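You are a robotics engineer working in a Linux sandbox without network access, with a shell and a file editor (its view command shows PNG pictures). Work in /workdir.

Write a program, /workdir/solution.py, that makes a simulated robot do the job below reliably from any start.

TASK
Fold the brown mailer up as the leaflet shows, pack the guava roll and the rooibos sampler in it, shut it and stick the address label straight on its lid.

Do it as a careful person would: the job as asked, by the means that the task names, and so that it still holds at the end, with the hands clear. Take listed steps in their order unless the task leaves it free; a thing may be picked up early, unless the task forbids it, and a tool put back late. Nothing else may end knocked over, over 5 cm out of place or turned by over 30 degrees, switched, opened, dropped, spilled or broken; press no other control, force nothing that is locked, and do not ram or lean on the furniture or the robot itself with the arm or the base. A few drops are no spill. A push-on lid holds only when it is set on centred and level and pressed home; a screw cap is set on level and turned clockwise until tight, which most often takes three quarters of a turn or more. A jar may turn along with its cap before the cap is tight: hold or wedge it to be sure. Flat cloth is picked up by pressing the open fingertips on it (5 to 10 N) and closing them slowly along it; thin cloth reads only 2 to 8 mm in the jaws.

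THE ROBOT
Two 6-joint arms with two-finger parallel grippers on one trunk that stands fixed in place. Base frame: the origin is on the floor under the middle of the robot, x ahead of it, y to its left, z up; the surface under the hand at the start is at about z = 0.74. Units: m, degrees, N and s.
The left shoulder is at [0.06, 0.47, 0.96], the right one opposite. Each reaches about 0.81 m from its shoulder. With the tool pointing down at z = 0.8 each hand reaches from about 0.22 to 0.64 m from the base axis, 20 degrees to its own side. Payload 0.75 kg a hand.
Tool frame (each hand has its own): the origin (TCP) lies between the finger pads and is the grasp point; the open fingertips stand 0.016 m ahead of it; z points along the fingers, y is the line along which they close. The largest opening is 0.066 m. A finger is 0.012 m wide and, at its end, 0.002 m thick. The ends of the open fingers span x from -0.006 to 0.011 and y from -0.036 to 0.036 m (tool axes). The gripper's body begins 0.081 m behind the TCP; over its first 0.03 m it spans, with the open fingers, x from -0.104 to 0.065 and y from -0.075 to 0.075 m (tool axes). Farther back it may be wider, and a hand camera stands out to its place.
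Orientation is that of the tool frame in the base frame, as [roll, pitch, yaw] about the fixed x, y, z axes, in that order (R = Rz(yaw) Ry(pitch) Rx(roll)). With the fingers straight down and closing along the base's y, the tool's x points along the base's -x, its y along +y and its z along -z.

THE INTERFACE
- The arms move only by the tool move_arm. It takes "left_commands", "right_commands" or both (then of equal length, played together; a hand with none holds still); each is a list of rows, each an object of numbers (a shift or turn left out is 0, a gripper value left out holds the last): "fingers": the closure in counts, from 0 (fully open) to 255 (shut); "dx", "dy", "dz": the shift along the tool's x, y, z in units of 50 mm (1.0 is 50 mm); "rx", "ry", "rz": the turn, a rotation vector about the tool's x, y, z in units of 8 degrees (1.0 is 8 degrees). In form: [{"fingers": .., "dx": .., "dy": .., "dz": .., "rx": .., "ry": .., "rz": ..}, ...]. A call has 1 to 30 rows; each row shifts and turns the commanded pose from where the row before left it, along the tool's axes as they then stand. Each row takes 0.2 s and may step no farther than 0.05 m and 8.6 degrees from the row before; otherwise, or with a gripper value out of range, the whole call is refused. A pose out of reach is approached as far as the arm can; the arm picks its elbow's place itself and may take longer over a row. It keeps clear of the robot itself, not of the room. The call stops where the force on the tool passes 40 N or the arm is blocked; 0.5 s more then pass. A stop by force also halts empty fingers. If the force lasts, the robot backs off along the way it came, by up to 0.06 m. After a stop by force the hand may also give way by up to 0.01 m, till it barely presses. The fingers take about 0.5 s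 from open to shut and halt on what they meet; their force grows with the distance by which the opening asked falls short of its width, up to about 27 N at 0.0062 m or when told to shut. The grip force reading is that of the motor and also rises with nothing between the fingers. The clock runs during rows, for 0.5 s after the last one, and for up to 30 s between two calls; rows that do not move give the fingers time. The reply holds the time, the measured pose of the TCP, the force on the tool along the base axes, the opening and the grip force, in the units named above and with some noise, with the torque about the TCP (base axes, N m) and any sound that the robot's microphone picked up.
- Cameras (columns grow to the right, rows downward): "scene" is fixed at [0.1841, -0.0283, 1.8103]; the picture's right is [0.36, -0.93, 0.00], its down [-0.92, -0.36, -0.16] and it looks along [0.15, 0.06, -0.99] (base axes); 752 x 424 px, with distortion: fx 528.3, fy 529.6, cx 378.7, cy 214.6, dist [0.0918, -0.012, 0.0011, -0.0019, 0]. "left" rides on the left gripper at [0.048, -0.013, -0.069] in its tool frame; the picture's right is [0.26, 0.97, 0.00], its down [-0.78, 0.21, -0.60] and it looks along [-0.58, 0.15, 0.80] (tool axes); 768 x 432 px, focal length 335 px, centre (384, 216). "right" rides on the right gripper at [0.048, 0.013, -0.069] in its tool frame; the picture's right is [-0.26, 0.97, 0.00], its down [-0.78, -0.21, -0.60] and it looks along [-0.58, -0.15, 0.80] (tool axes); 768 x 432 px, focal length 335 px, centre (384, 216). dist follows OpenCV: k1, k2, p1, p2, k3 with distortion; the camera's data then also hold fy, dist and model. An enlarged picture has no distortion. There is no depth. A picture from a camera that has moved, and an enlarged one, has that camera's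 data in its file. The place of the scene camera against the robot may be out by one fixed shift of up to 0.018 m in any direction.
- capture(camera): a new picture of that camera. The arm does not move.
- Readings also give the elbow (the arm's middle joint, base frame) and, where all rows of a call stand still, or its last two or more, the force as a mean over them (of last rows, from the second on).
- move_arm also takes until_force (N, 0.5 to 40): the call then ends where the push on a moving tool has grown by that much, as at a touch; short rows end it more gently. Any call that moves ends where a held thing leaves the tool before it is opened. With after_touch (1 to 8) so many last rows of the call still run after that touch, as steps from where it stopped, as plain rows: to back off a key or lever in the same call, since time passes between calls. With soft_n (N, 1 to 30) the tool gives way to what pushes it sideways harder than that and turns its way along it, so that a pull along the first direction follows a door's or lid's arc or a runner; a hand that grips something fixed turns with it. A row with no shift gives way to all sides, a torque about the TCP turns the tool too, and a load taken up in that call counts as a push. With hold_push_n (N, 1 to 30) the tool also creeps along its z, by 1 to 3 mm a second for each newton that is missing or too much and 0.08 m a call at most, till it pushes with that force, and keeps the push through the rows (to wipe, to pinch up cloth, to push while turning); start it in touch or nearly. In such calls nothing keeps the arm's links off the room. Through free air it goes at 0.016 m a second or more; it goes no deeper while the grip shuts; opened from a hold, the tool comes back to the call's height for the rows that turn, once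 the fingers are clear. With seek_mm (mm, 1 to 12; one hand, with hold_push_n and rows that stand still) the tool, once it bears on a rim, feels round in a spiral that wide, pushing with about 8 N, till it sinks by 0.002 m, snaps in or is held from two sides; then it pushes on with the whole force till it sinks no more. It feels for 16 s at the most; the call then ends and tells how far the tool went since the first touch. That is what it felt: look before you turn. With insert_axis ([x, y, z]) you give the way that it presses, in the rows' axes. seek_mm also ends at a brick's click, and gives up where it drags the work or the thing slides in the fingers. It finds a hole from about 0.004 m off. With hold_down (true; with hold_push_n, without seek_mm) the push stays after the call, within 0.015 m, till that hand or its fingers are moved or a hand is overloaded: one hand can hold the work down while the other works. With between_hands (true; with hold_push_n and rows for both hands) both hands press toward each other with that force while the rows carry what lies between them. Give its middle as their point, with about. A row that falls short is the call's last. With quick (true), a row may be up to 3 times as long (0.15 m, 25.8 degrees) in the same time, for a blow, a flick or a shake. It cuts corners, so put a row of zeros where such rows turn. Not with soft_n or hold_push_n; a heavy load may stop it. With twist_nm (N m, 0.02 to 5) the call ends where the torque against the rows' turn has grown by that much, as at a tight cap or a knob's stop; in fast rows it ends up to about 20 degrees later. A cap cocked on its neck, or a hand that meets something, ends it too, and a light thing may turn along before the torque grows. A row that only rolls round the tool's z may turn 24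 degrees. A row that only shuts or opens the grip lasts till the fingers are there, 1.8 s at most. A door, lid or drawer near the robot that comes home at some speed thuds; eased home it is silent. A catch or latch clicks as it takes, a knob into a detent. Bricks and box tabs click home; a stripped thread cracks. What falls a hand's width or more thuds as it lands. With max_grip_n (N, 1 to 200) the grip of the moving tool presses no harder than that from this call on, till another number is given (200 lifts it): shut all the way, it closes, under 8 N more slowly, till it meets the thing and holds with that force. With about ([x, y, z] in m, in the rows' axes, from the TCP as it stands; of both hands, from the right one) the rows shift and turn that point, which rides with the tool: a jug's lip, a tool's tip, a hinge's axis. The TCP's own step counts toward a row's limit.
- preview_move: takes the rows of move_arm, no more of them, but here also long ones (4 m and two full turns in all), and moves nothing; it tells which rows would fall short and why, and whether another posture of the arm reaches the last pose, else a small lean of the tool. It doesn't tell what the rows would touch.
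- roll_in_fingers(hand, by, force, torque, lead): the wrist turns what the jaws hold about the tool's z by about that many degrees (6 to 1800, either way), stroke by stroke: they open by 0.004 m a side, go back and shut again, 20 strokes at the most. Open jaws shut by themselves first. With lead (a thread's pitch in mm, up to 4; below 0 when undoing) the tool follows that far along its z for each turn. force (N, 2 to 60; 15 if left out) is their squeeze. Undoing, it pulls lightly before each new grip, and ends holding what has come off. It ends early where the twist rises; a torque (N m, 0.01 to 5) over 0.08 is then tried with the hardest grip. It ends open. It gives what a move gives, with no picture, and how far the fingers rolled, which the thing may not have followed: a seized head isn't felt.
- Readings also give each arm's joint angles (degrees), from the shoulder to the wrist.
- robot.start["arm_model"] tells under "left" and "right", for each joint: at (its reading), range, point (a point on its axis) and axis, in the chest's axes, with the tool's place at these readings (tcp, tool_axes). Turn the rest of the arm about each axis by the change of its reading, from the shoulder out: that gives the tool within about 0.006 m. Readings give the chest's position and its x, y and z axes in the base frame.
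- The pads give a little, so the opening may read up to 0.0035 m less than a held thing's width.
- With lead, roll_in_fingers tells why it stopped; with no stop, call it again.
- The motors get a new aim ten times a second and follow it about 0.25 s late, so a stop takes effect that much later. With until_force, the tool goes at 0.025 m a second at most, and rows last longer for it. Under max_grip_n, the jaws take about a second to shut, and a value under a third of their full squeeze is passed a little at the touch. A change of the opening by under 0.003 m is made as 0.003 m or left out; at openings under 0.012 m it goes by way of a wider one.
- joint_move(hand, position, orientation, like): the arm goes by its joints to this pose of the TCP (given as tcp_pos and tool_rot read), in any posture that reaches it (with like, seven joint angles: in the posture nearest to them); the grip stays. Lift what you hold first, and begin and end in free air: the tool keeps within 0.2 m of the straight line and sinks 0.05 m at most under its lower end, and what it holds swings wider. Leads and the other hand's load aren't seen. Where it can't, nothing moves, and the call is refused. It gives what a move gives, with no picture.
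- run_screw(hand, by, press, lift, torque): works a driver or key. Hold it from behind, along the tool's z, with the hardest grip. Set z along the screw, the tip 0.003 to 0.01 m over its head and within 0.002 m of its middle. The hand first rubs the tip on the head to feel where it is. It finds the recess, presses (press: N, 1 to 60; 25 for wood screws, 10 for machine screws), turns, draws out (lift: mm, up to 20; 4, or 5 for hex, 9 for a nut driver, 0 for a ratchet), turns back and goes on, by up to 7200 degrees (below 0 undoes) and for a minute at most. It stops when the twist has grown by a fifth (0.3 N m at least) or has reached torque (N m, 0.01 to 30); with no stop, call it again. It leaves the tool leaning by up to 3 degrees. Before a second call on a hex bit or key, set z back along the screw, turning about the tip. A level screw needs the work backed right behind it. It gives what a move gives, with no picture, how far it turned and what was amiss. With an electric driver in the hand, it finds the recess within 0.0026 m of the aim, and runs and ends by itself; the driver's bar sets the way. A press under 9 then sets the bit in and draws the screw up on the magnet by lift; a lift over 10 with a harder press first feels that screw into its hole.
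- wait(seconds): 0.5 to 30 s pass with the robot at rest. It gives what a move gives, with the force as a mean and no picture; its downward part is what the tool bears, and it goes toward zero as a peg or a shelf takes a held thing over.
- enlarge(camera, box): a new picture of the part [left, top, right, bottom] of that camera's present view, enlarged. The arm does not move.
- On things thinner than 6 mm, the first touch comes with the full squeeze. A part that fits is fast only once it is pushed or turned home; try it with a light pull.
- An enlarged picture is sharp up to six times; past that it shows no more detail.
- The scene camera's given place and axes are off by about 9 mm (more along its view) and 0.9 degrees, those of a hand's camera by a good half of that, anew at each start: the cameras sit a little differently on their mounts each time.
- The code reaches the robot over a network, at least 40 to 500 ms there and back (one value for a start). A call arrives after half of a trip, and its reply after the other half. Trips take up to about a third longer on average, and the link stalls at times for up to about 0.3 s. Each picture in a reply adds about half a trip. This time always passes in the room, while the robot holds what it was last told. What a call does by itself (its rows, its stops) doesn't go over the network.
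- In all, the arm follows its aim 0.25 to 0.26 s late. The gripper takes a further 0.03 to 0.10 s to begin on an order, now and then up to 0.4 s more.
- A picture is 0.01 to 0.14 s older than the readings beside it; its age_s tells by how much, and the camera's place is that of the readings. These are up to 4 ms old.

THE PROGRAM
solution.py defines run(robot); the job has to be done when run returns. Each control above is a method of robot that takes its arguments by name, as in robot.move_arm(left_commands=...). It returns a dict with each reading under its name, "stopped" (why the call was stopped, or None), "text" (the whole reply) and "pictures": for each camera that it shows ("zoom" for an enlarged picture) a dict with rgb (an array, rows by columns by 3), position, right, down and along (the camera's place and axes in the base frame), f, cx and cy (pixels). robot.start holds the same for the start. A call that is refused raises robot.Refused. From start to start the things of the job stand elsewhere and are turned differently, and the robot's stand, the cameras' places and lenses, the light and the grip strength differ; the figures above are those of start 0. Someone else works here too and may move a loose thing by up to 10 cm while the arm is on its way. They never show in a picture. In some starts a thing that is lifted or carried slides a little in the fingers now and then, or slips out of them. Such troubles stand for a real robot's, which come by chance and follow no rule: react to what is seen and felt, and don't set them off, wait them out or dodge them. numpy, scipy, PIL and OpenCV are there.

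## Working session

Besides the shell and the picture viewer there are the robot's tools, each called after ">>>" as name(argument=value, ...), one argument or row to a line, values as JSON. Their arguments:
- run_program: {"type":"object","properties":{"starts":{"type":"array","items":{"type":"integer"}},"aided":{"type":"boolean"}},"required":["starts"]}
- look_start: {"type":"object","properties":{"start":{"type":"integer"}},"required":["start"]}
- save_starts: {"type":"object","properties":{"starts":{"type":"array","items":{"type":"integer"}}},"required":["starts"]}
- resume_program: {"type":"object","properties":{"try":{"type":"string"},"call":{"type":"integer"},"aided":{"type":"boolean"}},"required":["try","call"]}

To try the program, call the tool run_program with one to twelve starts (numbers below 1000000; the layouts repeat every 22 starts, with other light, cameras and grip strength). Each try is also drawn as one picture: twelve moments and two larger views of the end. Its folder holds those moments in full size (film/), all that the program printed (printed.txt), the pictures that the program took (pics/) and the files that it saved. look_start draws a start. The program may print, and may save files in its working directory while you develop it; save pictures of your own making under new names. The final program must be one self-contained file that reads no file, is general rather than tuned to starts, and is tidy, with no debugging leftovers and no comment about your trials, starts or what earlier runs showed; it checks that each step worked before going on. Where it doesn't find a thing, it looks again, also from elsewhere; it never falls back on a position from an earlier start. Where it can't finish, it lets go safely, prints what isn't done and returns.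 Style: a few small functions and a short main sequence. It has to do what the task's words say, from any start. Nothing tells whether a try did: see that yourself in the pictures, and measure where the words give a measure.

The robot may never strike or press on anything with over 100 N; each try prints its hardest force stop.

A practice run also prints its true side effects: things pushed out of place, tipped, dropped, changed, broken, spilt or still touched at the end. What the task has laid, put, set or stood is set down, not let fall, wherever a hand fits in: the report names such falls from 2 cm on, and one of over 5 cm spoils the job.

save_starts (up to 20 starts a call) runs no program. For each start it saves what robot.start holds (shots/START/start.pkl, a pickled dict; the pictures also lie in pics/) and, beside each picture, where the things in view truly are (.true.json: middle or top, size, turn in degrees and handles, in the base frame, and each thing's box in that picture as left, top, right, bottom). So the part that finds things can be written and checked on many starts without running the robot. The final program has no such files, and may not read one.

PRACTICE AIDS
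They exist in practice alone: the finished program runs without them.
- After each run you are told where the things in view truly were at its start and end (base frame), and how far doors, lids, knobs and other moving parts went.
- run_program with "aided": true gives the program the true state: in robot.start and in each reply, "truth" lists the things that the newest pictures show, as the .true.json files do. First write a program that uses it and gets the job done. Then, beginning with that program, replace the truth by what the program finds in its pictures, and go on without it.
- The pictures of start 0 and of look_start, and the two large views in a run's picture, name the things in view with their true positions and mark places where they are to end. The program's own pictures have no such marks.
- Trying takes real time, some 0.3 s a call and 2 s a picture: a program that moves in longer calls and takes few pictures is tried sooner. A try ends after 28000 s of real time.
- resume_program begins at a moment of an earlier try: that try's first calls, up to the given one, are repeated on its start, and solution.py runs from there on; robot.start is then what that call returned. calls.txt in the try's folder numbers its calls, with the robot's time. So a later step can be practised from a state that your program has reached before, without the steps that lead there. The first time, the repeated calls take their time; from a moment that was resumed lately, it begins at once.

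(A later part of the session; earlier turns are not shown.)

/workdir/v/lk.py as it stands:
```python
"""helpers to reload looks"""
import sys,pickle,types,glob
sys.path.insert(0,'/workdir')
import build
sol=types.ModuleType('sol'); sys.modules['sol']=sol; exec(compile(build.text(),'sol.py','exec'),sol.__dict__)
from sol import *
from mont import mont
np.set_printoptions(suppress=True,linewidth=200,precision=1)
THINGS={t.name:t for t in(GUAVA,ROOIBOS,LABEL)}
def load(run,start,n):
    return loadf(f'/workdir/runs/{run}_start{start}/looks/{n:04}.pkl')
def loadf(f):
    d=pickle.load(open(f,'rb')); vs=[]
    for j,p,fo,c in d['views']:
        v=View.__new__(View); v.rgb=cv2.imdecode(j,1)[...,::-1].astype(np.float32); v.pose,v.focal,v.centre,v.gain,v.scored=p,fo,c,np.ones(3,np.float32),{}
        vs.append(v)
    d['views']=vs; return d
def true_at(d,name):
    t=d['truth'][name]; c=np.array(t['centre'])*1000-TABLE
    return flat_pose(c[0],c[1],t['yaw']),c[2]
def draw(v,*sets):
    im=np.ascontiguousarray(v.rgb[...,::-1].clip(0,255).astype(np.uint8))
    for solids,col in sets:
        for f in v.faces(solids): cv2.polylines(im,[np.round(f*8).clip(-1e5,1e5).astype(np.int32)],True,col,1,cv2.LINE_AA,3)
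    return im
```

```bash
cd /workdir && cat src/d_seeing.py; cat stub.py; cat ed.py
```

```text
# ---------------------------------------------------------------- seeing
# A "looks" function scores colours: about 1 on the thing, -1 on what lies round it, 0 on what may hide it.

def ramp(value, low, high):
    return np.clip((value - low) / (high - low), 0, 1)


def card_looks(r, g, b):
    brown = ((r - b) / (r + g + b + 30) - 0.06) / 0.09
    pack = np.maximum(ramp(r - g - 1.8 * (g - b), 5, 20), ramp(g - r, -4, 4))
    return np.minimum(brown, 1.5) * np.where(brown > 0, ramp(r, 35, 55) * (1 - pack), ramp(g, 70, 100))


def pack_looks(hue, brightness):
    """Scores a pack by its hue, with the print on it filled in."""
    score = np.minimum(np.clip(hue, -1, 1.5), (brightness - 20) / 10)
    return cv2.morphologyEx(score, cv2.MORPH_CLOSE, cv2.getStructuringElement(cv2.MORPH_ELLIPSE, (15, 15)))


def green_looks(r, g, b):
    return pack_looks(((g - np.maximum(r, b)) / (g + 20) - 0.1) / 0.1, g)


def red_looks(r, g, b):
    return pack_looks(((r - g - np.abs(g - b)) / (r + 20) - 0.15) / 0.2, r - 10)


def pale_looks(r, g, b):
    pale = (0.125 - (r - b) / (r + g + b + 30)) / 0.08
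    return pale * np.where(pale > 0, ramp(g, 70, 100), ramp(r, 35, 55))


def white_looks(r, g, b):
    return (np.minimum(r, b) - 115) / 70


def dark_looks(r, g, b):
    return (95 - (r + g) / 2) / 55


def balance(views):
    """Sets the colour gain of the camera that took these views, by the grey table and the brown card in them."""
    pixels = np.vstack([view.rgb[::6, ::6].reshape(-1, 3) for view in views]) + 1
    pixels = pixels[pixels[:, 1] > 0.4 * np.percentile(pixels[:, 1], 90)]
    tints = np.log(pixels[:, ::2] / pixels[:, 1:2])

    def like(tint):
        return np.abs(tints - tint).max(1) < 0.035

    table = max(tints[::len(tints) // 150 + 1], key=lambda tint: like(tint).sum() * like(tint + (0.27, -0.3)).sum())
    views[0].gain[:] = vec(158, 168, 163) / np.median(pixels[like(table)], 0)


class View:
    """A picture without distortion, its camera's colour gain, and where that camera stood."""

    def __init__(self, picture, gain):
        self.gain = gain
        self.rgb = cv2.GaussianBlur(np.asarray(picture["rgb"], np.float32), (0, 0), 0.7)
        axes = np.stack([picture[name] for name in ("right", "down", "along")], 1)
        self.pose = pose(np.array(picture["position"]) * 1000 - TABLE, Rotation.from_matrix(axes).as_matrix())
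        self.focal, self.centre = picture["f"], vec(picture["cx"], picture["cy"]) - 0.5
        self.scored = {}

    def project(self, points):
        q = carry(inverse(self.pose), points)
        return self.centre + self.focal * q[..., :2] / np.maximum(q[..., 2:], 1)

    def scale(self, points):
        """Pixels to the millimetre at these points."""
        return self.focal / np.maximum(carry(inverse(self.pose), points)[..., 2], 30)

    def scores(self, looks):
        if looks not in self.scored:
            self.scored[looks] = looks(*cv2.split(self.rgb * self.gain))
        return self.scored[looks]

    def sample(self, looks, pixels, order=1):
        return map_coordinates(self.scores(looks), [pixels[..., 1], pixels[..., 0]], order=order)

    def faces(self, solids):
        return [self.project(carry(T, np.c_[outline, np.full(len(outline), w)]))
                for T, outline, thickness in solids for w in (0, thickness)]

    def cover(self, solids, looks):
        """The area that these solids cover and that looks like them, less that which does not, in mm2."""
        mask = np.zeros(self.rgb.shape[:2], np.uint8)
        for face in self.faces(solids):
            cv2.fillPoly(mask, [np.round(face).astype(np.int32)], 1)
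        return np.sum(np.clip(self.scores(looks), -1, 1) * mask) / self.scale(solids[0][0][:3, 3]) ** 2


def inside(points, polygon):
    a, b = polygon, np.roll(polygon, -1, 0)
    x, y = points[:, :1], points[:, 1:]
    crossing = a[:, 0] + (b[:, 0] - a[:, 0]) * (y - a[:, 1]) / (b[:, 1] - a[:, 1] + 1e-9)
    return np.sum(((a[:, 1] > y) != (b[:, 1] > y)) & (x < crossing), 1) % 2 == 1


class Contour:
    """Points along the silhouette of some solids in a view, with their outward normals in the picture."""

    def __init__(self, view, solids, spacing):
        rows = []
        for index, (T, outline, thickness) in enumerate(solids):
            eye = carry(inverse(T), view.pose[:3, 3])
            for a, b in zip(outline, np.roll(outline, -1, 0)):
                count, along = int(np.linalg.norm(b - a) / spacing + 0.3), unit(b - a)
                out = vec(along[1], -along[0])
                w = thickness * ((eye[2] > 0) != ((eye[:2] - a) @ out > 0))
                rows += [(index, *(a + (b - a) * (k + 0.5) / count), w, *along, 0, *out, 0) for k in range(count)]
        rows = np.array(rows)
        self.index, self.local = rows[:, 0].astype(int), rows[:, 1:4]
        pixels = view.project(self.points(solids))
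        along, out = (view.project(self.points(solids, rows[:, k:k + 3])) - pixels for k in (4, 7))
        normals = along[:, ::-1] * [1, -1] / (np.linalg.norm(along, axis=1, keepdims=True) + 1e-9)
        normals *= np.sign(np.sum(normals * out, 1, keepdims=True))
        margin = normals * np.maximum(2, view.scale(self.points(solids)))[:, None]
        faces = view.faces(solids)
        within, near, beyond = (np.any([inside(pixels + k * margin, f) for f in faces], 0) for k in (-1.5, 1, 3))
        keep = within & ~near & ~beyond
        self.index, self.local, self.normals = self.index[keep], self.local[keep], normals[keep]
        self.view, self.targets, self.found = view, None, None

    def points(self, solids, offset=0):
        poses = np.array([T for T, _, _ in solids])[self.index]
        return np.einsum("nij,nj->ni", poses[:, :3, :3], self.local + offset) + poses[:, :3, 3]

    def snap(self, solids, looks, reach):
        """Finds the picture's edge within reach of each point."""
        points = self.points(solids)
        pixels, reach = self.view.project(points), np.clip(reach * self.view.scale(points), 2.5, 45)[:, None]
        steps = np.arange(-48, 48.1, 0.5)
        profile = self.view.sample(looks, pixels[:, None] + steps[:, None] * self.normals[:, None])
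        steps, fall = steps[6:-6], profile[:, 4:-8] - profile[:, 8:-4]
        fitting = (profile[:, :-12] > 0.25) & (profile[:, 12:] < -0.25) & (np.abs(steps) <= reach)
        merit = fall * fitting * (1 - 0.4 * np.abs(steps) / reach)
        peak = np.maximum(fall, 1e-3) ** 2 * (np.abs(steps - steps[merit.argmax(1), None]) <= 2)
        self.targets = pixels + self.normals * (peak @ steps / peak.sum(1) + 0.4)[:, None]
        self.found = merit.max(1, initial=0) > 0.3
        self.slack = reach[:, 0] / 4
        self.hidden = np.abs(profile[:, 6:-6][:, np.abs(steps) == 4]).min(1, initial=1) < 0.25

    def misses(self, solids):
        return np.sum((self.view.project(self.points(solids)) - self.targets) * self.normals, 1)

    def share_seen(self, solids):
        """How much of the silhouette is seen in its place; up to half of it may be hidden."""
        seen = self.found & (np.abs(self.misses(solids)) < 3 * self.slack)
        return seen.sum() / max(np.sum(seen | ~self.hidden), len(seen) / 2, 1)


def fit(views, looks, model, doubt, spacing=5, reaches=(14, 10, 6, 4, 2.5, 2)):
    """Fits model(x), some solids, to their silhouettes; doubt tells how far each x may lie from zero.

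    Returns x, its covariance and the largest share of a silhouette that was seen where the model puts it.
    """
    x, probes = np.zeros(len(doubt)), 0.01 * np.eye(len(doubt))
    prior = np.diag(1 / np.square(vec(*doubt)))
    for reach in reaches:
        contours = [Contour(view, model(x), spacing) for view in views]
        for contour in contours:
            contour.snap(model(x), looks, reach)
        for _ in range(3):
            solids, nudged = model(x), [model(x + probe) for probe in probes]
            knowledge, pull = prior.copy(), prior @ x
            for contour in contours:
                misses = contour.misses(solids)
                slopes = np.array([contour.misses(other) - misses for other in nudged]) / 0.01
                weights = contour.found / (1 + (misses / contour.slack) ** 2) / contour.slack ** 2 / 4
                knowledge += (slopes * weights) @ slopes.T
                pull += slopes @ (weights * misses)
            x -= np.linalg.solve(knowledge, pull)
    return x, np.linalg.inv(knowledge), max(contour.share_seen(model(x)) for contour in contours)


def refine(views, looks, solids, at):
    """The exact pose of solids that stand about at `at`, and the share of their silhouette that is seen there."""
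    x, _, seen = fit(views, looks, lambda x: placed(at @ flat_pose(*x), solids), (20, 20, 8))
    return at @ flat_pose(*x), seen


def search(views, parts, around, span, turns, step):
    """The pose on the table, within span of `around` and turned by one of turns, that suits the views best.

    Each part of the thing is given as its looks and its solids.
    """
    shifts = np.stack(np.meshgrid(*(np.arange(-s, s + 1, step) for s in span), 0), -1).reshape(-1, 1, 3)
    best = -np.inf, around
    for turn in turns:
        turned = around @ flat_pose(0, 0, turn)
        merit = np.zeros(len(shifts))
        for view, (looks, solids) in product(views, parts):
            contour = Contour(view, placed(turned, solids), 2 * step)
            points = contour.points(placed(turned, solids))
            pixels, out = view.project(points + shifts), contour.normals * step * view.scale(points)[:, None]
            within, beyond = (np.clip(view.sample(looks, pixels + k * out, 0), -0.6, 0.6) for k in (-1, 1))
            merit += np.sum(within - beyond + 2 * np.maximum(np.minimum(within, -beyond), 0), 1)
        if merit.max() > best[0]:
            best = merit.max(), pose(shifts[merit.argmax(), 0]) @ turned
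    return best[1]


def fit_mailer(views, near, angles, states):
    """The mailer's pose, its creases' angles and the share of it that is seen, if it is about in one of the states."""
    def cover(state):
        solids = placed(near, mailer_solids({**angles, **state}))
        return sum(view.cover(solids, card_looks) for view in views)

    def model(x):
        return near @ flat_pose(*x[:3]), {name: angle + change for (name, angle), change in zip(angles.items(), x[3:])}

    angles = {**angles, **max(states, key=cover, default={})}
    x, _, seen = fit(views, card_looks, lambda x: placed(model(x)[0], mailer_solids(model(x)[1])),
                     [10, 10, 4] + [8] * len(angles))
    return *model(x), seen
import sys; sys.path.insert(0,'/workdir')
from dev2 import *
run=runner()
import glob
def rep(a,b,n=1):
    hit=[f for f in glob.glob('/workdir/src/*.py') if a in open(f).read()]
    assert len(hit)==1,(len(hit),a)
    t=open(hit[0]).read(); assert n==0 or t.count(a)==n,(t.count(a),a); open(hit[0],'w').write(t.replace(a,b))
def redef(name,new):
    """replaces a top-level function or a method by new text"""
    import re
    for f in glob.glob('/workdir/src/*.py'):
        t=open(f).read(); m=re.search(r'^( *)def '+name+r'\(.*\n(?:(?:\1 +.*)?\n)*',t,re.M)
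        if m:
            tail=m[0][len(m[0].rstrip('\n')):]; open(f,'w').write(t[:m.start()]+(new.strip('\n')+tail if new else '')+t[m.end():]); return
    raise KeyError(name)
```

```bash
cd /workdir && cat src/g_folding.py
```

```text
# ---------------------------------------------------------------- folding the tray
# For each stage: the mailer's x, the y within the arms' reach, and the room (u, u, v, v) that it and the hands need.

FLAT_STAGE = (320, -60, 70, [(-220, 235, -60, 60), (-145, 145, -118, 118), (-200, 135, 160, 210)])
SIDE_STAGE = {LEFT: (422, -60, 70, [(-250, 222, -60, 80), (-145, 145, -118, 60)]),
              RIGHT: (395, -40, 110, [(-100, 275, -80, 100)])}
PACKING_STAGE = (395, -35, 70, [(-140, 215, -60, 130), (-185, 255, 20, 90)])
FRONT_WALL, BACK_WALL, LEFT_WING = ("wall", FRONT), ("wall", BACK), ("wing", LEFT)


def any_angle(panel):
    return [{panel: angle} for angle in range(0, 121, 8)]


def arc(crease, out, angle, radius, under=0):
    """The point on, or so far under, a panel that lay flat along `out` and is raised by the angle."""
    return vec(*crease) + (out * cos(angle) + Z * sin(angle)) * radius + (out * sin(angle) - Z * cos(angle)) * under


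def drag_blank(b, goal):
    """Drags the flat blank to that pose, with a fingertip of each hand on it."""
    skew = wrap(yaw_of(b.box) + 90)
    spots = {s: vec(s * 116, 84 if s * skew < 10 else 15, 3) for s in SIDES}
    hands = {s: AHEAD[:3, :3] @ inward(s, 10, 16) for s in SIDES}

    def on_blank(s, at, height=1):
        return tip_at(carry(at, spots[s] + height * Z), hands[s])

    b.swing({s: (on_blank(s, b.box, 110), 0) for s in SIDES})
    pushes = {s: b.press(s, spots[s], b.box[:3, :3].T @ hands[s], 12) for s in SIDES}
    b.move({s: [on_blank(s, between(b.box, goal, k / 4)) for k in (1, 2, 3, 4)] for s in SIDES}, push=pushes, stride=10)
    for _ in range(2):
        lag = {s: (carry(goal, spots[s]) - carry(b.where(s), TIP)) * (X + Y) for s in SIDES}
        b.move({s: [pose(lag[s]) @ b.arms[s].goal] for s in SIDES}, push=pushes, stride=4)
    b.move({s: [pose(3 * Z) @ b.where(s), pose(90 * Z) @ b.where(s)] for s in SIDES})
    b.box = goal
    b.stand_by(*SIDES)


def square_up(b):
    goal = b.clear_place(*FLAT_STAGE)
    for _ in range(3):
        _, b.box = b.spot_blank()
        if apart(b.box, goal) < 14:
            return
        drag_blank(b, goal)
    raise Trouble("the mailer does not come along")


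def wing_grip(wall, lid, wing, slant, out=25):
    """The left hand pinching the left wing, with back wall and lid at these slopes and the wing at this angle."""
    along, face = vec(0, cos(lid), sin(lid)), vec(0, -sin(lid), cos(lid))
    outward = face * sin(wing) - X * cos(wing)
    point = arc((-82.3, 56.6, 1.5), Y, wall, 59) + 70 * along + out * outward
    return tip_at(point, tool_axes(-outward * cos(slant) - along * sin(slant), along))


def raised_grip(wall):
    """The grip on the wing while the back wall is raised, with the wing bent to keep the hand clear."""
    stages = np.array([(12, 12, 38, 3), (30, 27, 27, 10), (60, 56, 6, 14), (75, 71, -4, 14), (120, 116, -4, 14),
                       (137, 131, -8, 14), (152, 144, -8, 14)])
    return wing_grip(*(np.interp(wall, stages[:, 0], column) for column in stages.T))


def at_wing_edge(angle, radius, R):
    return tip_at(arc((-82.3, 182, 1.5), -X, angle, radius), R, OPEN, -X)


def rub_wing_up(b):
    def at(angle, radius):
        tilt = min(2 + 0.6 * angle, 28)
        return pose(-3 * Y) @ at_wing_edge(angle, radius, spin(X * (16 - 0.6 * tilt)) @ stacked_jaws(0, tilt, -Y))

    b.fly({LEFT: (pose(90 * Z) @ at(0, 62), OPEN)})
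    b.rub_up(LEFT, at(0, 62), at(0, 38), [at(angle, 49) for angle in (0, 4, 12, 20, 30)], X)
    b.go({LEFT: [at(45, 38), at(60, 42), at(35, 68)]}, stride=8)
    b.lift(LEFT, 60)


def pinch_flat_wing(b):
    """Holds the lid down, rubs the left wing's edge up, gets a finger under it and pinches it."""
    R = stacked_jaws(6, 52, Y)
    b.fly({RIGHT: (tip_at((35, 185, 110), level_jaws(150, 40)), 0)})
    b.press(RIGHT, (35, 185, 4), level_jaws(150, 40), 18)
    b.angles.update({BACK_WALL: 0, "lid": 0})
    b.look()
    for _ in range(3):
        rub_wing_up(b)
        b.fly({LEFT: pose(70 * Z) @ at_wing_edge(15, 68, R)})
        b.look(any_angle(LEFT_WING))
        if b.angles[LEFT_WING] > 8:
            break
    b.go({LEFT: [at_wing_edge(15, 68, R), at_wing_edge(7, 64, R)]})
    b.go({LEFT: [at_wing_edge(*place, R) for place in ((0, 60), (0, 42), (15, 40), (28, 36), (40, 26))]}, stride=5)
    b.go({LEFT: (wing_grip(0, 0, 45, -4), 0)}, stride=11, rest=2)
    b.expect_grip(LEFT, 1, 8, "the wing")
    b.lift(RIGHT, 50)


def pinch_raised_wing(b):
    grip = raised_grip(b.angles[BACK_WALL] + b.angles["lid"] / 2)
    b.fly({LEFT: (grip @ pose(-70 * Z), 50)})
    b.go({LEFT: grip}, stride=10)
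    b.jaws(LEFT, 0)
    b.expect_grip(LEFT, 1, 8, "the wing")


def crease_front_wall(b):
    """Holds the front wall down and tips the rest up by the wing, which leaves the wall's edge off the table."""
    def tipped(angle, wing, slant):
        return turned_about(vec(0, -56.6, 1.5), X * angle) @ wing_grip(0, 0, wing, slant)

    b.fly({RIGHT: (tip_at((-10, -72, 50), level_jaws(-90, 7)), 0)})
    b.press(RIGHT, (-10, -72, 3), level_jaws(-90, 7), 21)
    b.go({LEFT: [tipped(*numbers) for numbers in ((8, 36, 0), (18, 20, 7), (30, 5, 10), (40, 0, 10), (50, 0, 10))]},
         stride=15)
    b.wait(4)
    b.go({LEFT: [tipped(35, 3, 10), tipped(22, 20, 8)]})
    b.lift(RIGHT, 50)
    b.box = flat_pose(FLAT_STAGE[0] + 25, b.box[1, 3], -90)
    b.go({LEFT: [tipped(22, 20, 8), raised_grip(12)]}, stride=20)
    b.stand_by(RIGHT)
    b.angles.update({FRONT_WALL: 20, BACK_WALL: 10, "lid": 0, LEFT_WING: 38})
    b.look()


def raise_back_wall(b):
    """Folds the back wall far over by the wing, so that it springs back to about upright."""
    b.stand_by(*SIDES)
    b.look(any_angle(BACK_WALL))
    if b.angles[BACK_WALL] < 15 or FRONT_WALL not in b.angles:
        pinch_flat_wing(b)
        crease_front_wall(b)
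    else:
        pinch_raised_wing(b)
    b.fly({RIGHT: (tip_at((200, 0, 100), level_jaws(0, 0)), OPEN)})
    b.press(RIGHT, (200, 0, 3), level_jaws(0, 0), 27, OPEN)
    for wall in (90, 120):
        b.go({LEFT: [raised_grip(angle) for angle in np.linspace(b.angles[BACK_WALL], wall, 6)[1:]]}, stride=15)
        b.angles.update({BACK_WALL: wall - 4, "lid": 0, LEFT_WING: -4})
        with suppress(Trouble):
            b.look()
    b.go({LEFT: [raised_grip(137), raised_grip(152)]}, stride=15)
    b.wait(30)
    b.expect_grip(LEFT, 1, 8, "the wing")
    upright = wing_grip(86, 86, 6, 14)
    b.go({LEFT: [raised_grip(137), raised_grip(120), raised_grip(105), upright]})
    b.lift(RIGHT, 110)
    b.stand_by(RIGHT)
    b.angles.update({BACK_WALL: 84, LEFT_WING: 8})
    b.go({LEFT: pose(15 * Z) @ upright})
    b.box = b.clear_place(*SIDE_STAGE[LEFT])
    b.go({LEFT: pose(15 * Z) @ upright}, stride=20)
    b.go({LEFT: upright}, stride=6, rest=2)
    b.let_go(LEFT)
    b.look(any_angle(BACK_WALL))
    if b.angles[BACK_WALL] < 65:
        raise Trouble("the back wall does not stand")


def raise_front_wall(b):
    """Gets a finger under the front wall and folds it far over."""
    def under(angle, radius, raised=0):
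        return tip_at(arc((-52, -56.6, 1.5 + raised), -Y, angle, radius, 1.5), stacked_jaws(112, 33, X), OPEN, -Y)

    b.fly({LEFT: (tip_at((-160, 10, 70), level_jaws(0, 45)), 0)})
    b.press(LEFT, (-104, 18, 3), level_jaws(0, 45), 27)
    b.look()
    b.fly({RIGHT: under(10, 66, 70)})
    b.go({RIGHT: under(8, 66)})
    b.go({RIGHT: under(7, 50)}, stride=6)
    b.go({RIGHT: [under(angle, 47) for angle in (30, 60, 90, 120, 140, 150)]}, stride=8)
    b.wait(30)
    b.go({RIGHT: [under(125, 48), under(100, 52), under(75, 56), under(70, 90)]}, stride=12)
    b.angles[FRONT_WALL] = 85
    b.stand_by(RIGHT)
    b.let_go(LEFT)
    b.look(any_angle(FRONT_WALL))
    if b.angles[FRONT_WALL] < 60:
        raise Trouble("the front wall does not stand")


def wall_grip(side, height=28, v=-18):
    return tip_at((side * 90, v, height), stacked_jaws(0, 0, Y))


def grip_wall(b, side):
    b.fly({side: (wall_grip(side, 95), 40)})
    b.go({side: wall_grip(side)})
    b.jaws(side, 0)
    b.expect_grip(side, 4, 14, "the side wall")


def shift(b, stage):
    """Carries the mailer by its left wall to a clear place for this stage."""
    b.look()
    goal = b.clear_place(*stage)
    grip_wall(b, LEFT)
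    b.go({LEFT: wall_grip(LEFT, 36)})
    b.box = goal
    b.go({LEFT: wall_grip(LEFT, 36)}, stride=20, swing=4)
    b.go({LEFT: wall_grip(LEFT)}, stride=4, rest=1)
    b.let_go(LEFT)
    b.look()
    if apart(b.box, goal) > 22:
        raise Trouble("the mailer did not come along")


def steady(b, side):
    """Holds the mailer down with one hand: by that side's wall once it stands, else by the floor."""
    if ("outer", side) in b.angles:
        grip_wall(b, side)
        b.go({side: wall_grip(side, 27)}, push=-8 * Z, rest=2)
    else:
        R = stacked_jaws(90 + 78 * side, 14, Y)
        b.fly({side: (tip_at((side * 85, -12, 90), R), 0)})
        b.press(side, (side * 60, -12, 3), R, 20)
    b.look()


EAR_SWEEP = {BACK: [(-20, -12, 48, 12), (20, -7, 50, 13), (55, 4, 52, 16), (90, 5, 52, 19), (125, 9, 52, 16),
                    (155, 14, 52, 12)],
             FRONT: [(-20, 12, 44, 11), (20, 12, 44, 12), (55, 12, 46, 16), (90, 8, 46, 19), (125, 0, 46, 16),
                     (155, -12, 48, 12)]}


def fold_ears(b, side):
    """Sweeps both ears of one side far in, low down where their walls do not yield."""
    def behind(end, angle, azimuth, tilt, height):
        offset = spin(-Z * side * end * angle) @ vec(side * 44, end * 5, 0)
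        return tip_at(vec(side * 90, end * 57.5, height) + offset, inward(side, azimuth, tilt))

    clear = tip_at((side * 165, 0, 80), inward(side, 5, 46))
    b.fly({side: (clear, 0)})
    for end in (BACK, FRONT):
        sweep = [behind(end, *numbers) for numbers in EAR_SWEEP[end]]
        b.go({side: [pose((side * 25, 0, 62)) @ sweep[0], sweep[0]]}, rest=1)
        b.settle(side)
        b.go({side: sweep[1:]}, stride=10)
        b.wait(8)
        b.go({side: [sweep[4], sweep[3], pose((side * 25, 0, 10)) @ sweep[3], clear]}, stride=15)
        b.angles["ear", side, end] = 92


def straighten_walls(b, side):
    """Pushes the back and front walls past upright, which makes up for what they have sunk."""
    R = inward(side, -15, 52)
    outside, behind, over = (tip_at((side * u, v, 124), R) for u, v in ((165, 105), (112, 105), (112, 48)))
    b.go({side: [outside, behind]})
    b.go({side: over}, stride=10)
    b.go({side: [behind, outside]})
    R = inward(side, 8, 24)
    outside, before, over = (tip_at((side * u, v, w), R) for u, v, w in ((140, -85, 80), (78, -80, 48), (78, -55, 48)))
    b.go({side: [outside, before]})
    b.go({side: over}, stride=6)
    b.go({side: [before, outside]})


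def on_side(side, outer, inner, radius, tilt, sunk=0, leading=False):
    """A fingertip under the inner side wall, with the outer wall raised and the inner one bent by these angles."""
    out = X * side
    top = arc(arc((side * 93.3, -8, 1.5 - sunk), out, outer, 59.1), out, outer + min(90, 0.7 * inner), 6.8)
    point = arc(top, out, outer + inner, radius, 1.5)
    gap = min(OPEN, (96 - side * point[0]) / cos(tilt)) if inner > 60 else OPEN
    return tip_at(point, stacked_jaws(90 + side * (90 - 0.6 * tilt), tilt, Y), gap, -out if leading else out), gap


def raise_side(b, side):
    """Rubs the side's edge up and folds the side upright."""
    def at(angle, radius):
        return on_side(side, angle, 0, radius, min(6 + angle / 4, 14))[0]

    b.fly({side: (at(35, 90), OPEN)})
    b.go({side: at(9, 71)})
    b.rub_up(side, at(0.3, 70), at(0.3, 45), [at(angle, 57) for angle in (0, 2, 8, 16)], -side * X)
    b.go({side: [at(25, 50), at(40, 49)]}, stride=7, push=-4 * side * b.box[:3, 0])
    b.go({side: [at(55, 48), at(70, 47), at(94, 44)]}, stride=10)
    b.wait(2)
    b.go({side: [at(60, 50), at(36, 64), at(40, 95)]}, stride=15)
    b.look(any_angle(("outer", side)))


def rolled(side, outer):
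    """A rolled side wall, which has sprung half open unless its outer wall is upright."""
    return {("outer", side): outer, ("top", side): 85 if outer > 80 else 53, ("inner", side): 95 if outer > 80 else 47}


def straddle_side(b, side):
    """Pushes the raised side upright with one finger and bends its inner wall down over the ears with the other."""
    def at(*numbers):
        return on_side(side, *numbers, leading=True)

    def outside(u, w, gap=55):
        return tip_at((side * u, -8, w), stacked_jaws(90 + side * 70, 25, Y), gap, side * X), gap

    if ("inner", side) in b.angles:
        b.fly({side: outside(156, 100)})
        b.go({side: [outside(156, 28), outside(138, 37), outside(118, 47), outside(97, 50, OPEN)]}, stride=10)
    else:
        b.go({side: [moved(pose((side * 15, 0, height)), at(36, 0, 64, 14)) for height in (45, 0)]})
        b.go({side: [at(50, 0, 50, 15), at(70, 0, 46, 20), at(90, 0, 42, 25), at(90, 30, 40, 25), at(90, 60, 38, 25, 2)]},
             stride=9)
    b.angles.update(rolled(side, 48))
    b.guide({side: [at(90, inner, 38, tilt, 5) for inner, tilt in ((90, 20), (115, 12), (140, 5))]}, stride=8)


def squeeze_side(b, side):
    """Squeezes the inner wall home, low down and rising so that its tabs clear the floor, and strokes it down."""
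    def at(gap, height):
        return pose(-side * X * max(gap / 2 - 6, 0)) @ wall_grip(side, height, -8), gap

    for rise in (2, 4, 6):
        b.guide({side: [at(36, 6)]}, stride=8)
        b.guide({side: [at(gap, 7 + k * rise) for k, gap in enumerate((26, 20, 12, 0))]}, stride=3, rest=1)
        if b.opening(side) < 12:
            break
    b.expect_grip(side, 5, 12, "the side wall squeezed shut")
    b.jaws(side, 0, max_grip_n=11)
    b.guide({side: [at(0, 6)]}, stride=3)
    for force, lean in ((14, 0), (21, 5)):
        if not b.clicks:
            leaning = moved(turned_about(vec(side * 90, 0, 35), -side * lean * Y), at(0, 6))
            b.guide({side: [leaning]}, push=-force * Z, swing=2, rest=2)
    b.move({side: [b.where(side)]}, push=-4 * Z)
    b.move({side: [(b.where(side), gap) for gap in (16, 30)]}, max_grip_n=200)
    b.angles.update(rolled(side, 90))
    b.lift(side, 85)


def lock_side(b, side, outcomes):
    """Presses across the top of a side wall till its tabs have clicked."""
    top, R = vec(side * 88, -8, 62), spin(X * 14) @ inward(side, 0, 0)
    b.fly({side: (tip_at(top + 45 * Z, R), 0)})
    for force in (22, 27):
        b.look(outcomes)
        if b.angles["outer", side] < 75:
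            raise Trouble("the side has sprung open")
        b.press(side, top, R, force)
        b.lift(side, 45)
        if b.clicks:
            return


def fold_side(b, side):
    outer, outcomes = ("outer", side), [rolled(side, angle) for angle in (15, 32, 48, 64, 90)]
    b.look(outcomes if ("inner", side) in b.angles else ())
    steady(b, -side)
    if outer not in b.angles:
        fold_ears(b, side)
    if b.angles.get(outer, 0) < 80:
        if ("outer", -side) not in b.angles:
            straighten_walls(b, side)
        for _ in range(4):
            if b.angles.get(outer, 0) < 33 and ("inner", side) not in b.angles:
                raise_side(b, side)
        if b.angles[outer] < 33 and ("inner", side) not in b.angles:
            raise Trouble("the side does not come up")
        b.clicks = 0
        straddle_side(b, side)
        squeeze_side(b, side)
    lock_side(b, side, outcomes)
    b.stand_by(side)
    b.let_go(-side)
    b.look(outcomes)
    if b.angles[outer] < 80:
        raise Trouble("its tabs do not hold")
```

```bash
cd /workdir && cat dev2.py; cat dry2.py; cat v/t_bare.py
```

```text
"""live harness for the integrated program: traces against truth (never used for control), checkpoints"""
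import sys,pickle,os,traceback,time,types
sys.path.insert(0,'/workdir')
import build
TEXT=build.text(); open('sol.py','w').write(TEXT); sol=types.ModuleType('sol'); sys.modules['sol']=sol; exec(compile(TEXT,'sol.py','exec'),sol.__dict__)
from sol import *
np.set_printoptions(suppress=True,linewidth=200,precision=1)
SHORT={'right':'R','left':'L','front':'f','back':'b','outer':'o','inner':'i','wall':'W','ear':'E','top':'T','lid':'Lid','wing':'G','tuck':'Tuck','flap':''}
def nm(k): return k if isinstance(k,str) else k[0]+''.join(('L' if x<0 else 'R') if i==0 and k[0]!='wall' else ('f' if x<0 else 'b') for i,x in enumerate(k[1:]))
def I(v): return '('+','.join(f'{x:.0f}' for x in v)+')'
PREVIEW=True
class Proxy:
    def __init__(s,robot): s._r=robot; s.n=0; s.start=robot.start; s.Refused=robot.Refused; s.truth={}; s.note(robot.start); s.extra=''
    def note(s,r):
        s.seen=[t['name'] for t in r.get('truth',[])]
        for t in r.get('truth',[]): s.truth[t['name']]=dict(t,n=s.n)
    def __getattr__(s,k):
        f=getattr(s._r,k)
        def g(**kw):
            s.n+=1; r=f(**kw)
            if k!='preview_move': s.note(r)
            if k=='move_arm': s.extra+=''.join(' >>'+l[:90] for l in r['text'].split('\n') if not l.startswith(('time','left','right','chest','stop')))+(f" STOP {r['stopped']}" if r['stopped'] else '')
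            return r
        return g
def true_box(P):
    tr=P.truth; m=tr['brown mailer']; c=np.array(m['centre'][:2]); zs=[]
    for k,v in {' left outer wall':(-93.3,0),' right outer wall':(93.3,0),' front wall':(0,-56.6),' back wall':(0,56.6)}.items():
        t=tr.get('brown mailer'+k)
        if t and 'pivot' in t and t['n']>=P.n-3: zs.append(((np.array(t['pivot'][:2])-c)@[1,1j])*np.conj(complex(*v)))
    yaw=np.degrees(np.angle(sum(zs))) if zs else m['yaw']
    return flat_pose(*c*1000,yaw if abs(wrap(yaw-m['yaw']))<.8 else m['yaw'])
def site():
    fs=[f for f in traceback.extract_stack() if f.filename=='sol.py' and f.name not in('go','fly','move','swing','attempt','lift','play','jaws','wait')]
    return '>'.join(f'{f.name[:9]}:{f.lineno}' for f in fs[-1:])
class Dev(Bench):
    def log(s,*a):
        with open('trace.txt','a') as f: print(s.robot.n,*a,file=f)
    def true_angles(s,age=0):
        o={}
        for k,t in s.robot.truth.items():
            if t['n']<s.robot.n-age or 'now' not in t or not k.startswith('brown'): continue
            w=k.split(); o[''.join(SHORT[x] for x in w[2:]).replace('LidG','G')]=round(t['now'])
        return o
    def say(s,sides):
        o=[]; B=inverse(s.box)
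        for k in sides: o.append(f"{'LR'[k>0]}{I(carry(B@s.where(k),TIP))}e{I(carry(B@s.where(k),TIP)-carry(B@s.arms[k].goal,TIP))}F{I(B[:3,:3]@s.read(k,'wrist_force'))}g{s.opening(k):.1f}")
        if 'brown mailer' in s.robot.seen:
            m=s.robot.truth['brown mailer']; o.append('B'+I([*carry(B,np.array(m['centre'])*1000-TABLE),wrap(m['yaw']-yaw_of(s.box))])+(f"t{m['tilt']}" if m['tilt'] else ''))
        a={k:v for k,v in s.true_angles().items() if abs(v-s.last.get(k,0))>=3}; s.last.update(a)
        s.log(site(),*o,*[f'{k}={v}' for k,v in sorted(a.items())],s.robot.extra); s.robot.extra=''
    def play(s,rows,**k):
        if PREVIEW:
            r=s.robot.preview_move(**{s.arms[x].name+'_commands':rows[x][:30] for x in rows})
            if 'click' in r['text']: s.clicks+=1; s.robot.extra+=' (preview heard click)'
            if 'every row is in reach' not in r: s.robot.extra+=' SHORT '+r['text'][:300].replace('\n',' / ')
        try: Bench.play(s,rows,**k)
        finally: s.say(rows); s.played=s.robot.n
    def move(s,*a,**k):
        try: Bench.move(s,*a,**k)
        finally: save(s,f'/{s.robot.n}')
    def wait(s,t): Bench.wait(s,t); s.say(())
    def keep(s,kind,views,**k):
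        os.makedirs('looks',exist_ok=True)
        pickle.dump(dict(kind=kind,site=site(),views=[(cv2.imencode('.jpg',(v.rgb*v.gain).clip(0,255)[...,::-1].round().astype(np.uint8),[1,97,cv2.IMWRITE_JPEG_SAMPLING_FACTOR,cv2.IMWRITE_JPEG_SAMPLING_FACTOR_444])[1],v.pose,v.focal,v.centre) for v in views],truth=s.robot.truth,n=s.robot.n,hands={k:(s.where(k),s.opening(k)) for k in SIDES},**k),open(f'looks/{s.robot.n:04}.pkl','wb'))
    def hand_view(s,side): v=Bench.hand_view(s,side); s.recent=s.recent[-2:]+[v]; return v
    def scene_view(s,*a): v=Bench.scene_view(s,*a); s.recent=s.recent[-2:]+[v]; return v
    def look(s,*a,**k):
        before=s.box,dict(s.angles); t=time.process_time(); r=None
        try: r=Bench.look(s,*a,**k)
        finally:
            T=true_box(s.robot) if s.robot.truth else before[0]; s.keep('look',s.recent,before=before,after=(s.box,dict(s.angles)),args=a,true=T)
            s.log(site(),'LOOK',nudge_of(inverse(T)@s.box)[[0,1,5]],r and round(r,2),*[f'{nm(n)}={v:.0f}' for n,v in s.angles.items() if n[0] not in('ear','top')],'|',*[f'{k}={v}' for k,v in sorted(s.true_angles(3).items()) if abs(v)>2])
        save(s,f'/{s.robot.n}'); return r
    def spot(s,thing,around,span,*more,**kw):
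        r=Bench.spot(s,thing,around,span,*more,**kw); t=s.robot.truth.get(thing.name); s.keep('spot',[s.recent[-1],*more],thing=thing.name,around=around,span=span,at=s.places.get(thing) if r else None)
        s.log(site(),'SPOT',thing.name[:5],r,*([I([*s.places[thing][:2,3],yaw_of(s.places[thing])])] if r else []),*(['true',I([*np.array(t['centre'])*1000-TABLE,t['yaw'],t['tilt']])] if t else [])); return r
    def calibrate(s,shots):
        try: Bench.calibrate(s,shots)
        finally: s.keep('cal',[v for _,v,_ in shots],q=[(k,q) for k,_,q in shots],box=s.box)
        s.log('CAL',*(nudge_of(inverse(true_box(s.robot))@s.box)[[0,1,5]].round(1) if s.robot.truth else []),*[a.joint_errors[0] for a in s.arms.values()],MIS[-1])
MIS=[]; _adjust=sol.adjust
def adjust_(*a): r=_adjust(*a); MIS.append(r[1]); return r
sol.adjust=adjust_
THINGS={t.name:t for t in(GUAVA,ROOIBOS,LABEL)}
def save(b,k):
    os.makedirs('ck',exist_ok=True)
    d={x:y for x,y in b.__dict__.items() if x not in('robot','reply','recent','scene','cameras')}; d['gains']={k:v.gain for k,v in b.cameras.items()}; d['places']={t.name:p for t,p in b.places.items()}
    pickle.dump((d,b.robot.n,b.robot.truth,{x:y for x,y in b.reply.items() if x not in('pictures','truth')},(b.scene.pose,b.scene.focal,b.scene.centre)),open(f'ck{k}.pkl','wb'))
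def load(robot,path):
    d,n,tr,rp,sc=pickle.load(open(path,'rb')); b=Dev.__new__(Dev); b.__dict__.update(d); b.robot=Proxy(robot); b.robot.n=n; b.robot.truth=tr; b.reply=robot.start if 'left_joint angles' in robot.start else rp; b.places={THINGS[k]:p for k,p in b.places.items()}
    b.scene=View.__new__(View); b.scene.pose,b.scene.focal,b.scene.centre=sc; b.scene.rgb=np.zeros((424,752,3))
    b.cameras={k:b.scene if k=='scene' else View.__new__(View) for k in('scene','left','right')}
    for k,v in b.cameras.items(): v.gain=d.get('gains',{}).get(k,np.ones(3,np.float32))
    return b
def runner(last=99,resume=None,only=None,then=None):
    def run(robot):
        if resume: b=load(robot,f'/workdir/runs/{resume[0]}/ck{resume[1]}.pkl')
        else: b=Dev(Proxy(robot)); b.last={}
        b.recent=[]; sol.print=lambda *a:(print(b.robot.n,*a),b.log('!!',*a))
        if only: only(b)
        if only and then is None: return
        for k,step in enumerate(sol.STEPS):
            if k<(then if then is not None else resume[1] if resume else 0): continue
            save(b,k); b.log(f'## {k} {step[0]} t={b.reply["time"]:.0f} box',I([*b.box[:2,3],yaw_of(b.box)]))
            if k>last: return
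            if not attempt(b,*step): print('FAILED',k,step[0]); return
        print('DONE')
    return run
def here(): return int(os.getcwd().split('start')[-1].split('_')[0])
def from_run(run,k,**kw): return runner(resume=(f'{run}_start{here()}',k),**kw)
SPLIT=()
def _go(s,ways,frame=None,**k):
    if sys._getframe(1).f_code.co_name in SPLIT and all(isinstance(w,list) for w in ways.values()):
        for ends in zip(*ways.values()): Bench.go(s,dict(zip(ways,ends)),frame,**k)
    else: Bench.go(s,ways,frame,**k)
Dev.go=_go
def once():
    global attempt
    def attempt(b,what,step,*d):
        try: step(b,*d); return True
        except Trouble as t: sol.print(f'Trying to {what}: {t}')

_slip=sol.label_slip
def slip_(b):
    x=None
    try: x=_slip(b); return x
    finally:
        b.keep('slip',b.recent[-2:],box=b.box,x=x); t=b.robot.truth.get('address label')
        b.log('SLIP',x,*(['true',I([*carry(inverse(b.box),np.array(t['centre'])*1000-TABLE),wrap(t['yaw']-yaw_of(b.box)),t['tilt']])] if t else []))
sol.label_slip=slip_
"""dry run of the integrated program on a perfect robot; clearances by source line, worst over layouts"""
import sys,pickle,os,traceback
sys.path[:0]=['/workdir','/workdir/v']
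import build; open('/workdir/sol.py','w').write(build.text())
import sol; from sol import *
import check; from lay import layout
from scipy.spatial import cKDTree
SRC=open('/workdir/sol.py').read().split('\n'); REP={}
def site():
    fs=[f for f in traceback.extract_stack() if f.filename.endswith('sol.py') and f.name not in('go','fly','move','swing','attempt','lift','<lambda>')]
    return '>'.join(f'{f.name}:{f.lineno}' for f in fs[-2:]),any(f.name=='swing' for f in traceback.extract_stack())
def note(at,what,val,L):
    r=REP.setdefault(at,{}).setdefault(what,{}); r[L]=min(val,r.get(L,1e9))
class Fake:
    class Refused(Exception): pass
    def __init__(s,L): s.start=pickle.load(open(f'/workdir/shots/{L}/start.pkl','rb'))
    def move_arm(s,**k): return s.start
    wait=move_arm
def sdist(P,T,h):
    Q=carry(inverse(T),P); Q[:,:2]=abs(Q[:,:2]); Q-=h; return (np.linalg.norm(np.maximum(Q,0),axis=1)+np.minimum(Q.max(1),0)).min()
class Dry(Bench):
    def __init__(s,L):
        super().__init__(Fake(L)); s.L=L; tr=layout(L); s.T={n:flat_pose(*np.array(t['centre'][:2])*1000,t['yaw']) for n,t in tr.items() if 'centre' in t and 'yaw' in t}; s.dragged=False; s.ys=[]; s.gone=set()
    def where(s,k): return s.arms[k].goal if s.arms[k].goal is not None else Rig.where(s,k)
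    def opening(s,k): return s.arms[k].gap
    def expect_grip(s,*a): pass
    def settle(s,*a): pass
    def read(s,k,w): return np.array([0,0,30.]) if w=='wrist_force' else Bench.read(s,k,w)
    def hand_view(s,k): pass
    def scene_view(s,*a): pass
    def calibrate(s,*a): pass
    def look(s,states=()):
        s.clicks=1
        for n in (states[0] if states else ()): s.angles.setdefault(n,43 if n[0]=='outer' else 15 if n[0]=='wing' else 0)
    def clear_place(s,*a): T=Bench.clear_place(s,*a); s.ys.append(int(T[1,3])); s.want=T; return T
    def spot_blank(s): return None,s.box if s.box is getattr(s,'want',0) else s.T['brown mailer']
    def spot(s,thing,*a,**k): s.places[thing]=s.box if thing is LAID_LABEL else s.T[thing.name]; return True
    def swing(s,ends):
        try: Rig.swing(s,ends)
        except Trouble as e:
            for k,end in ends.items():
                T,g=end if isinstance(end,tuple) else (end,s.arms[k].gap); s.feasible(site()[0],k,T); s.arms[k].goal,s.arms[k].gap=T,g
            if 'swing' in str(e): note(site()[0],'FLIP',0,s.L)
    def feasible(s,at,k,T):
        a=s.arms[k]; n='LR'[k>0]
        try: q=a.joints_for(T)
        except Trouble: q=a.solve(T); note(at,n+'.FAIL',0,s.L)
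        l=np.linalg.norm(nudge_of(inverse(T)@a.true_pose(q))[3:]); m=np.minimum(q-JOINT_RANGE[0],JOINT_RANGE[1]-q); m[1:3]+=8
        if l>.1: note(at,n+'.lean',-l,s.L)
        if m.min()<8: note(at,f'{n}.q{m.argmin()}',m.min(),s.L)
        if q[4]<14: note(at,f'{n}.sing',q[4],s.L)
        return True
    def shove(s,side,point,way,lean):
        n=min(('guava roll','rooibos sampler','address label'),key=lambda n:np.linalg.norm(s.T[n][:2,3]-point[:2])); t=s.target; s.target=['feeder' if side>0 else n.split()[0]]
        Bench.shove(s,side,point,way,lean); s.T[n]=pose(way*(.7 if side>0 else 1))@s.T[n]; s.ys.append(f'{n[0]}{np.linalg.norm(way):.0f}'); s.target=t
    def move(s,ways,**kw):
        tr=s.track(ways,25,10); n=len(next(iter(tr.values()))); at,sw=site()
        for i in sorted({*range(n-1,0,-max(1,n//7))}):
            H={k:tr[k][i] if k in tr else (s.arms[k].goal,s.arms[k].gap) for k in s.arms}; C={}
            for k,(T,g) in H.items():
                ok=s.feasible(at,k,T) if k in tr else np.linalg.norm(T[:3,3]-T[:3,2]*199.7-s.arms[k].shoulder)<604
                C[k]={p:P[::3] for p,P in check.cloud(k,T,g,s.arms[k] if ok else None).items()}
            PP=panel_poses(s.angles); O={'feeder':(s.T['address label']@pose(42*Y),(60,59,75)),'label':(s.T['address label'],(30,41,76)),'guava':(s.T['guava roll'],(63,20,17)),'rooibos':(s.T['rooibos sampler'],(48,23,18))}
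            for k in tr:
                nm='LR'[k>0]
                for p,P in C[k].items():
                    fin=p in('f+','f-'); p='f' if fin else p
                    if not fin and P[:,2].min()<10: note(at,f'{nm}.{p}/table',P[:,2].min(),s.L)
                    d=sdist(P,pose((-10,0,0)),(200,900,93))
                    if d<15: note(at,f'{nm}.{p}/plate',d,s.L)
                    if P[:,0].max()>640: note(at,f'{nm}/far',660-P[:,0].max(),s.L)
                    if P[:,2].min()<95:
                        for o,(T,h) in O.items():
                            if o in s.gone or (fin and o in s.target): continue
                            d=sdist(P,T,h)
                            if d<10: note(at,f'{nm}.{p}/{o}',d,s.L)
                    if sw or 'pick' in at or 'pack' in at or 'shove' in at:
                        for name in PANELS:
                            if abs(PP[name]-np.eye(4)).max()<.01 or np.linalg.norm(P.mean(0)-carry(s.box@PP[name],[*np.mean(PANELS[name][3],0),0]))>260: continue
                            d=check.panel_dist(P,name,s.box@PP[name]).min()
                            if d<14: note(at,f'{nm}.{p}/{check.nm(name)}',d,s.L)
            A,B=(np.vstack(list(C[k].values()))[::2] for k in SIDES); d=cKDTree(A).query(B,distance_upper_bound=30)[0].min()
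            if d<20: note(at,'hands',d,s.L)
        try: Rig.move(s,ways,**kw)
        except Trouble as e:
            if 'swing' in str(e): note(at,'FLIP',0,s.L)
            for k in tr: s.arms[k].goal,s.arms[k].gap=tr[k][-1]
sol.balance=lambda v:0; sol.fit=lambda *a:(np.zeros(4),0,1); sol.sight_camera=lambda *a,**k:(np.eye(4),)
def one(L):
    REP.clear(); b=Dry(L); lo,hi=map(int,os.environ.get('ST','0-99').split('-'))
    for i,(what,f,*a) in enumerate(STEPS):
        b.target=[o for o in('guava','rooibos','label') if o in what and 'find' not in what]; keep=set(REP)
        if i>hi: break
        try: f(b,*a)
        except Trouble as e: note(what,str(e),0,L)
        b.gone|=set(b.target)
        if i<lo: REP.clear()
    return b.ys,dict(REP)
if __name__=='__main__':
    from multiprocessing import Pool
    Ls=[int(x) for x in sys.argv[1:]] or list(range(22)); R=Pool(2).map(one,Ls); ALL={}
    print(*[f'{L}:{r[0]}' for L,r in zip(Ls,R)] if os.environ.get('YS') else '')
    for _,r in R:
        for at in r:
            for w in r[at]: ALL.setdefault(at,{}).setdefault(w,{}).update(r[at][w])
    for at in sorted(ALL,key=lambda a:int(a.split(':')[1].split('>')[0]) if ':' in a else 0):
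        print(at,*[f"{w}={min(v.values()):.0f}@{min(v,key=v.get)}"+(f'x{len(v)}' if len(v)>1 else '') for w,v in ALL[at].items()])
from lk import *
import time
def table_looks(r, g, b):
    tint = np.maximum(np.abs(r / 158 - g / 168), np.abs(b / 163 - g / 168)) * 168 / (g + 1)
    return ramp(0.07 - tint, 0, 0.03) * ramp(g, 70, 90)
def free_place(views, thing, at):
    half = thing.rim(np.eye(4)).max(0)
    grid = vec(*product(np.arange(-half[0] - 12, half[0] + 13, 5), range(-55, 56, 5), [0]))
    grid = grid[(np.abs(grid[:, 0]) < 30) | (np.abs(grid[:, 1]) < half[1] + 12)]
    def merit(place):
        room = min(clearance(thing.rim(place), flat_pose(x, y, -90), room) for x, y, _, room in (FLAT_STAGE, SIDE_STAGE[LEFT]))
        points = carry(place, grid)
        own = np.all(np.abs(carry(inverse(at), points)) < half + 14, 1)
        bare = np.max([own] + [view.sample(table_looks, view.project(points), 0) for view in views], 0)
        return min(room, 15) + min(room,40)/20 + 300 * bare.mean() - apart(place, at) / 200
    places = [flat_pose(x, y, yaw_of(at) + turn) for x in range(280, 561, 14) for y in range(160, 441, 14) for turn in (-60,-30, 0, 30,60) if np.hypot(x - 60, y - 470) < 565]
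    best=max(places, key=merit); return best,merit(best)
rows=[];done=set()
for d in sorted(glob.glob('/workdir/runs/07[147]_*'))[::-1]:
    L=int(d.split('start')[1])%22
    if L in done: continue
    done.add(L); seen=set()
    for f in sorted(glob.glob(d+'/looks/00*.pkl')):
        p=pickle.load(open(f,'rb'))
        if p['kind']!='spot' or p['thing']=='address label' or p['at'] is None or p['thing'] in seen: continue
        seen.add(p['thing']); th=THINGS[p['thing']]; at=p['at']
        c=min(clearance(th.rim(at), flat_pose(x, y, -90), room) for x, y, _, room in (FLAT_STAGE, SIDE_STAGE[LEFT]))
        if c<12: print(L,th.name,at[:2,3],round(c))
        if c<3:
            p=loadf(f); t=time.time(); pl,m=free_place(p['views'],th,at); print('  ->',pl[:2,3],yaw_of(pl),m,time.time()-t)
            S=(placed(pl,th.parts[0][1]),(0,255,0))
            rows.append(np.hstack([cv2.resize(draw(v,S),(400,225),interpolation=cv2.INTER_AREA) for v in p['views']]+[cv2.resize(cv2.cvtColor((v.scores(table_looks)*255).astype(np.uint8),cv2.COLOR_GRAY2BGR),(400,225),interpolation=cv2.INTER_AREA) for v in p['views']]))
print(sorted(done))
cv2.imwrite('/tmp/m.png',np.vstack(rows))
```

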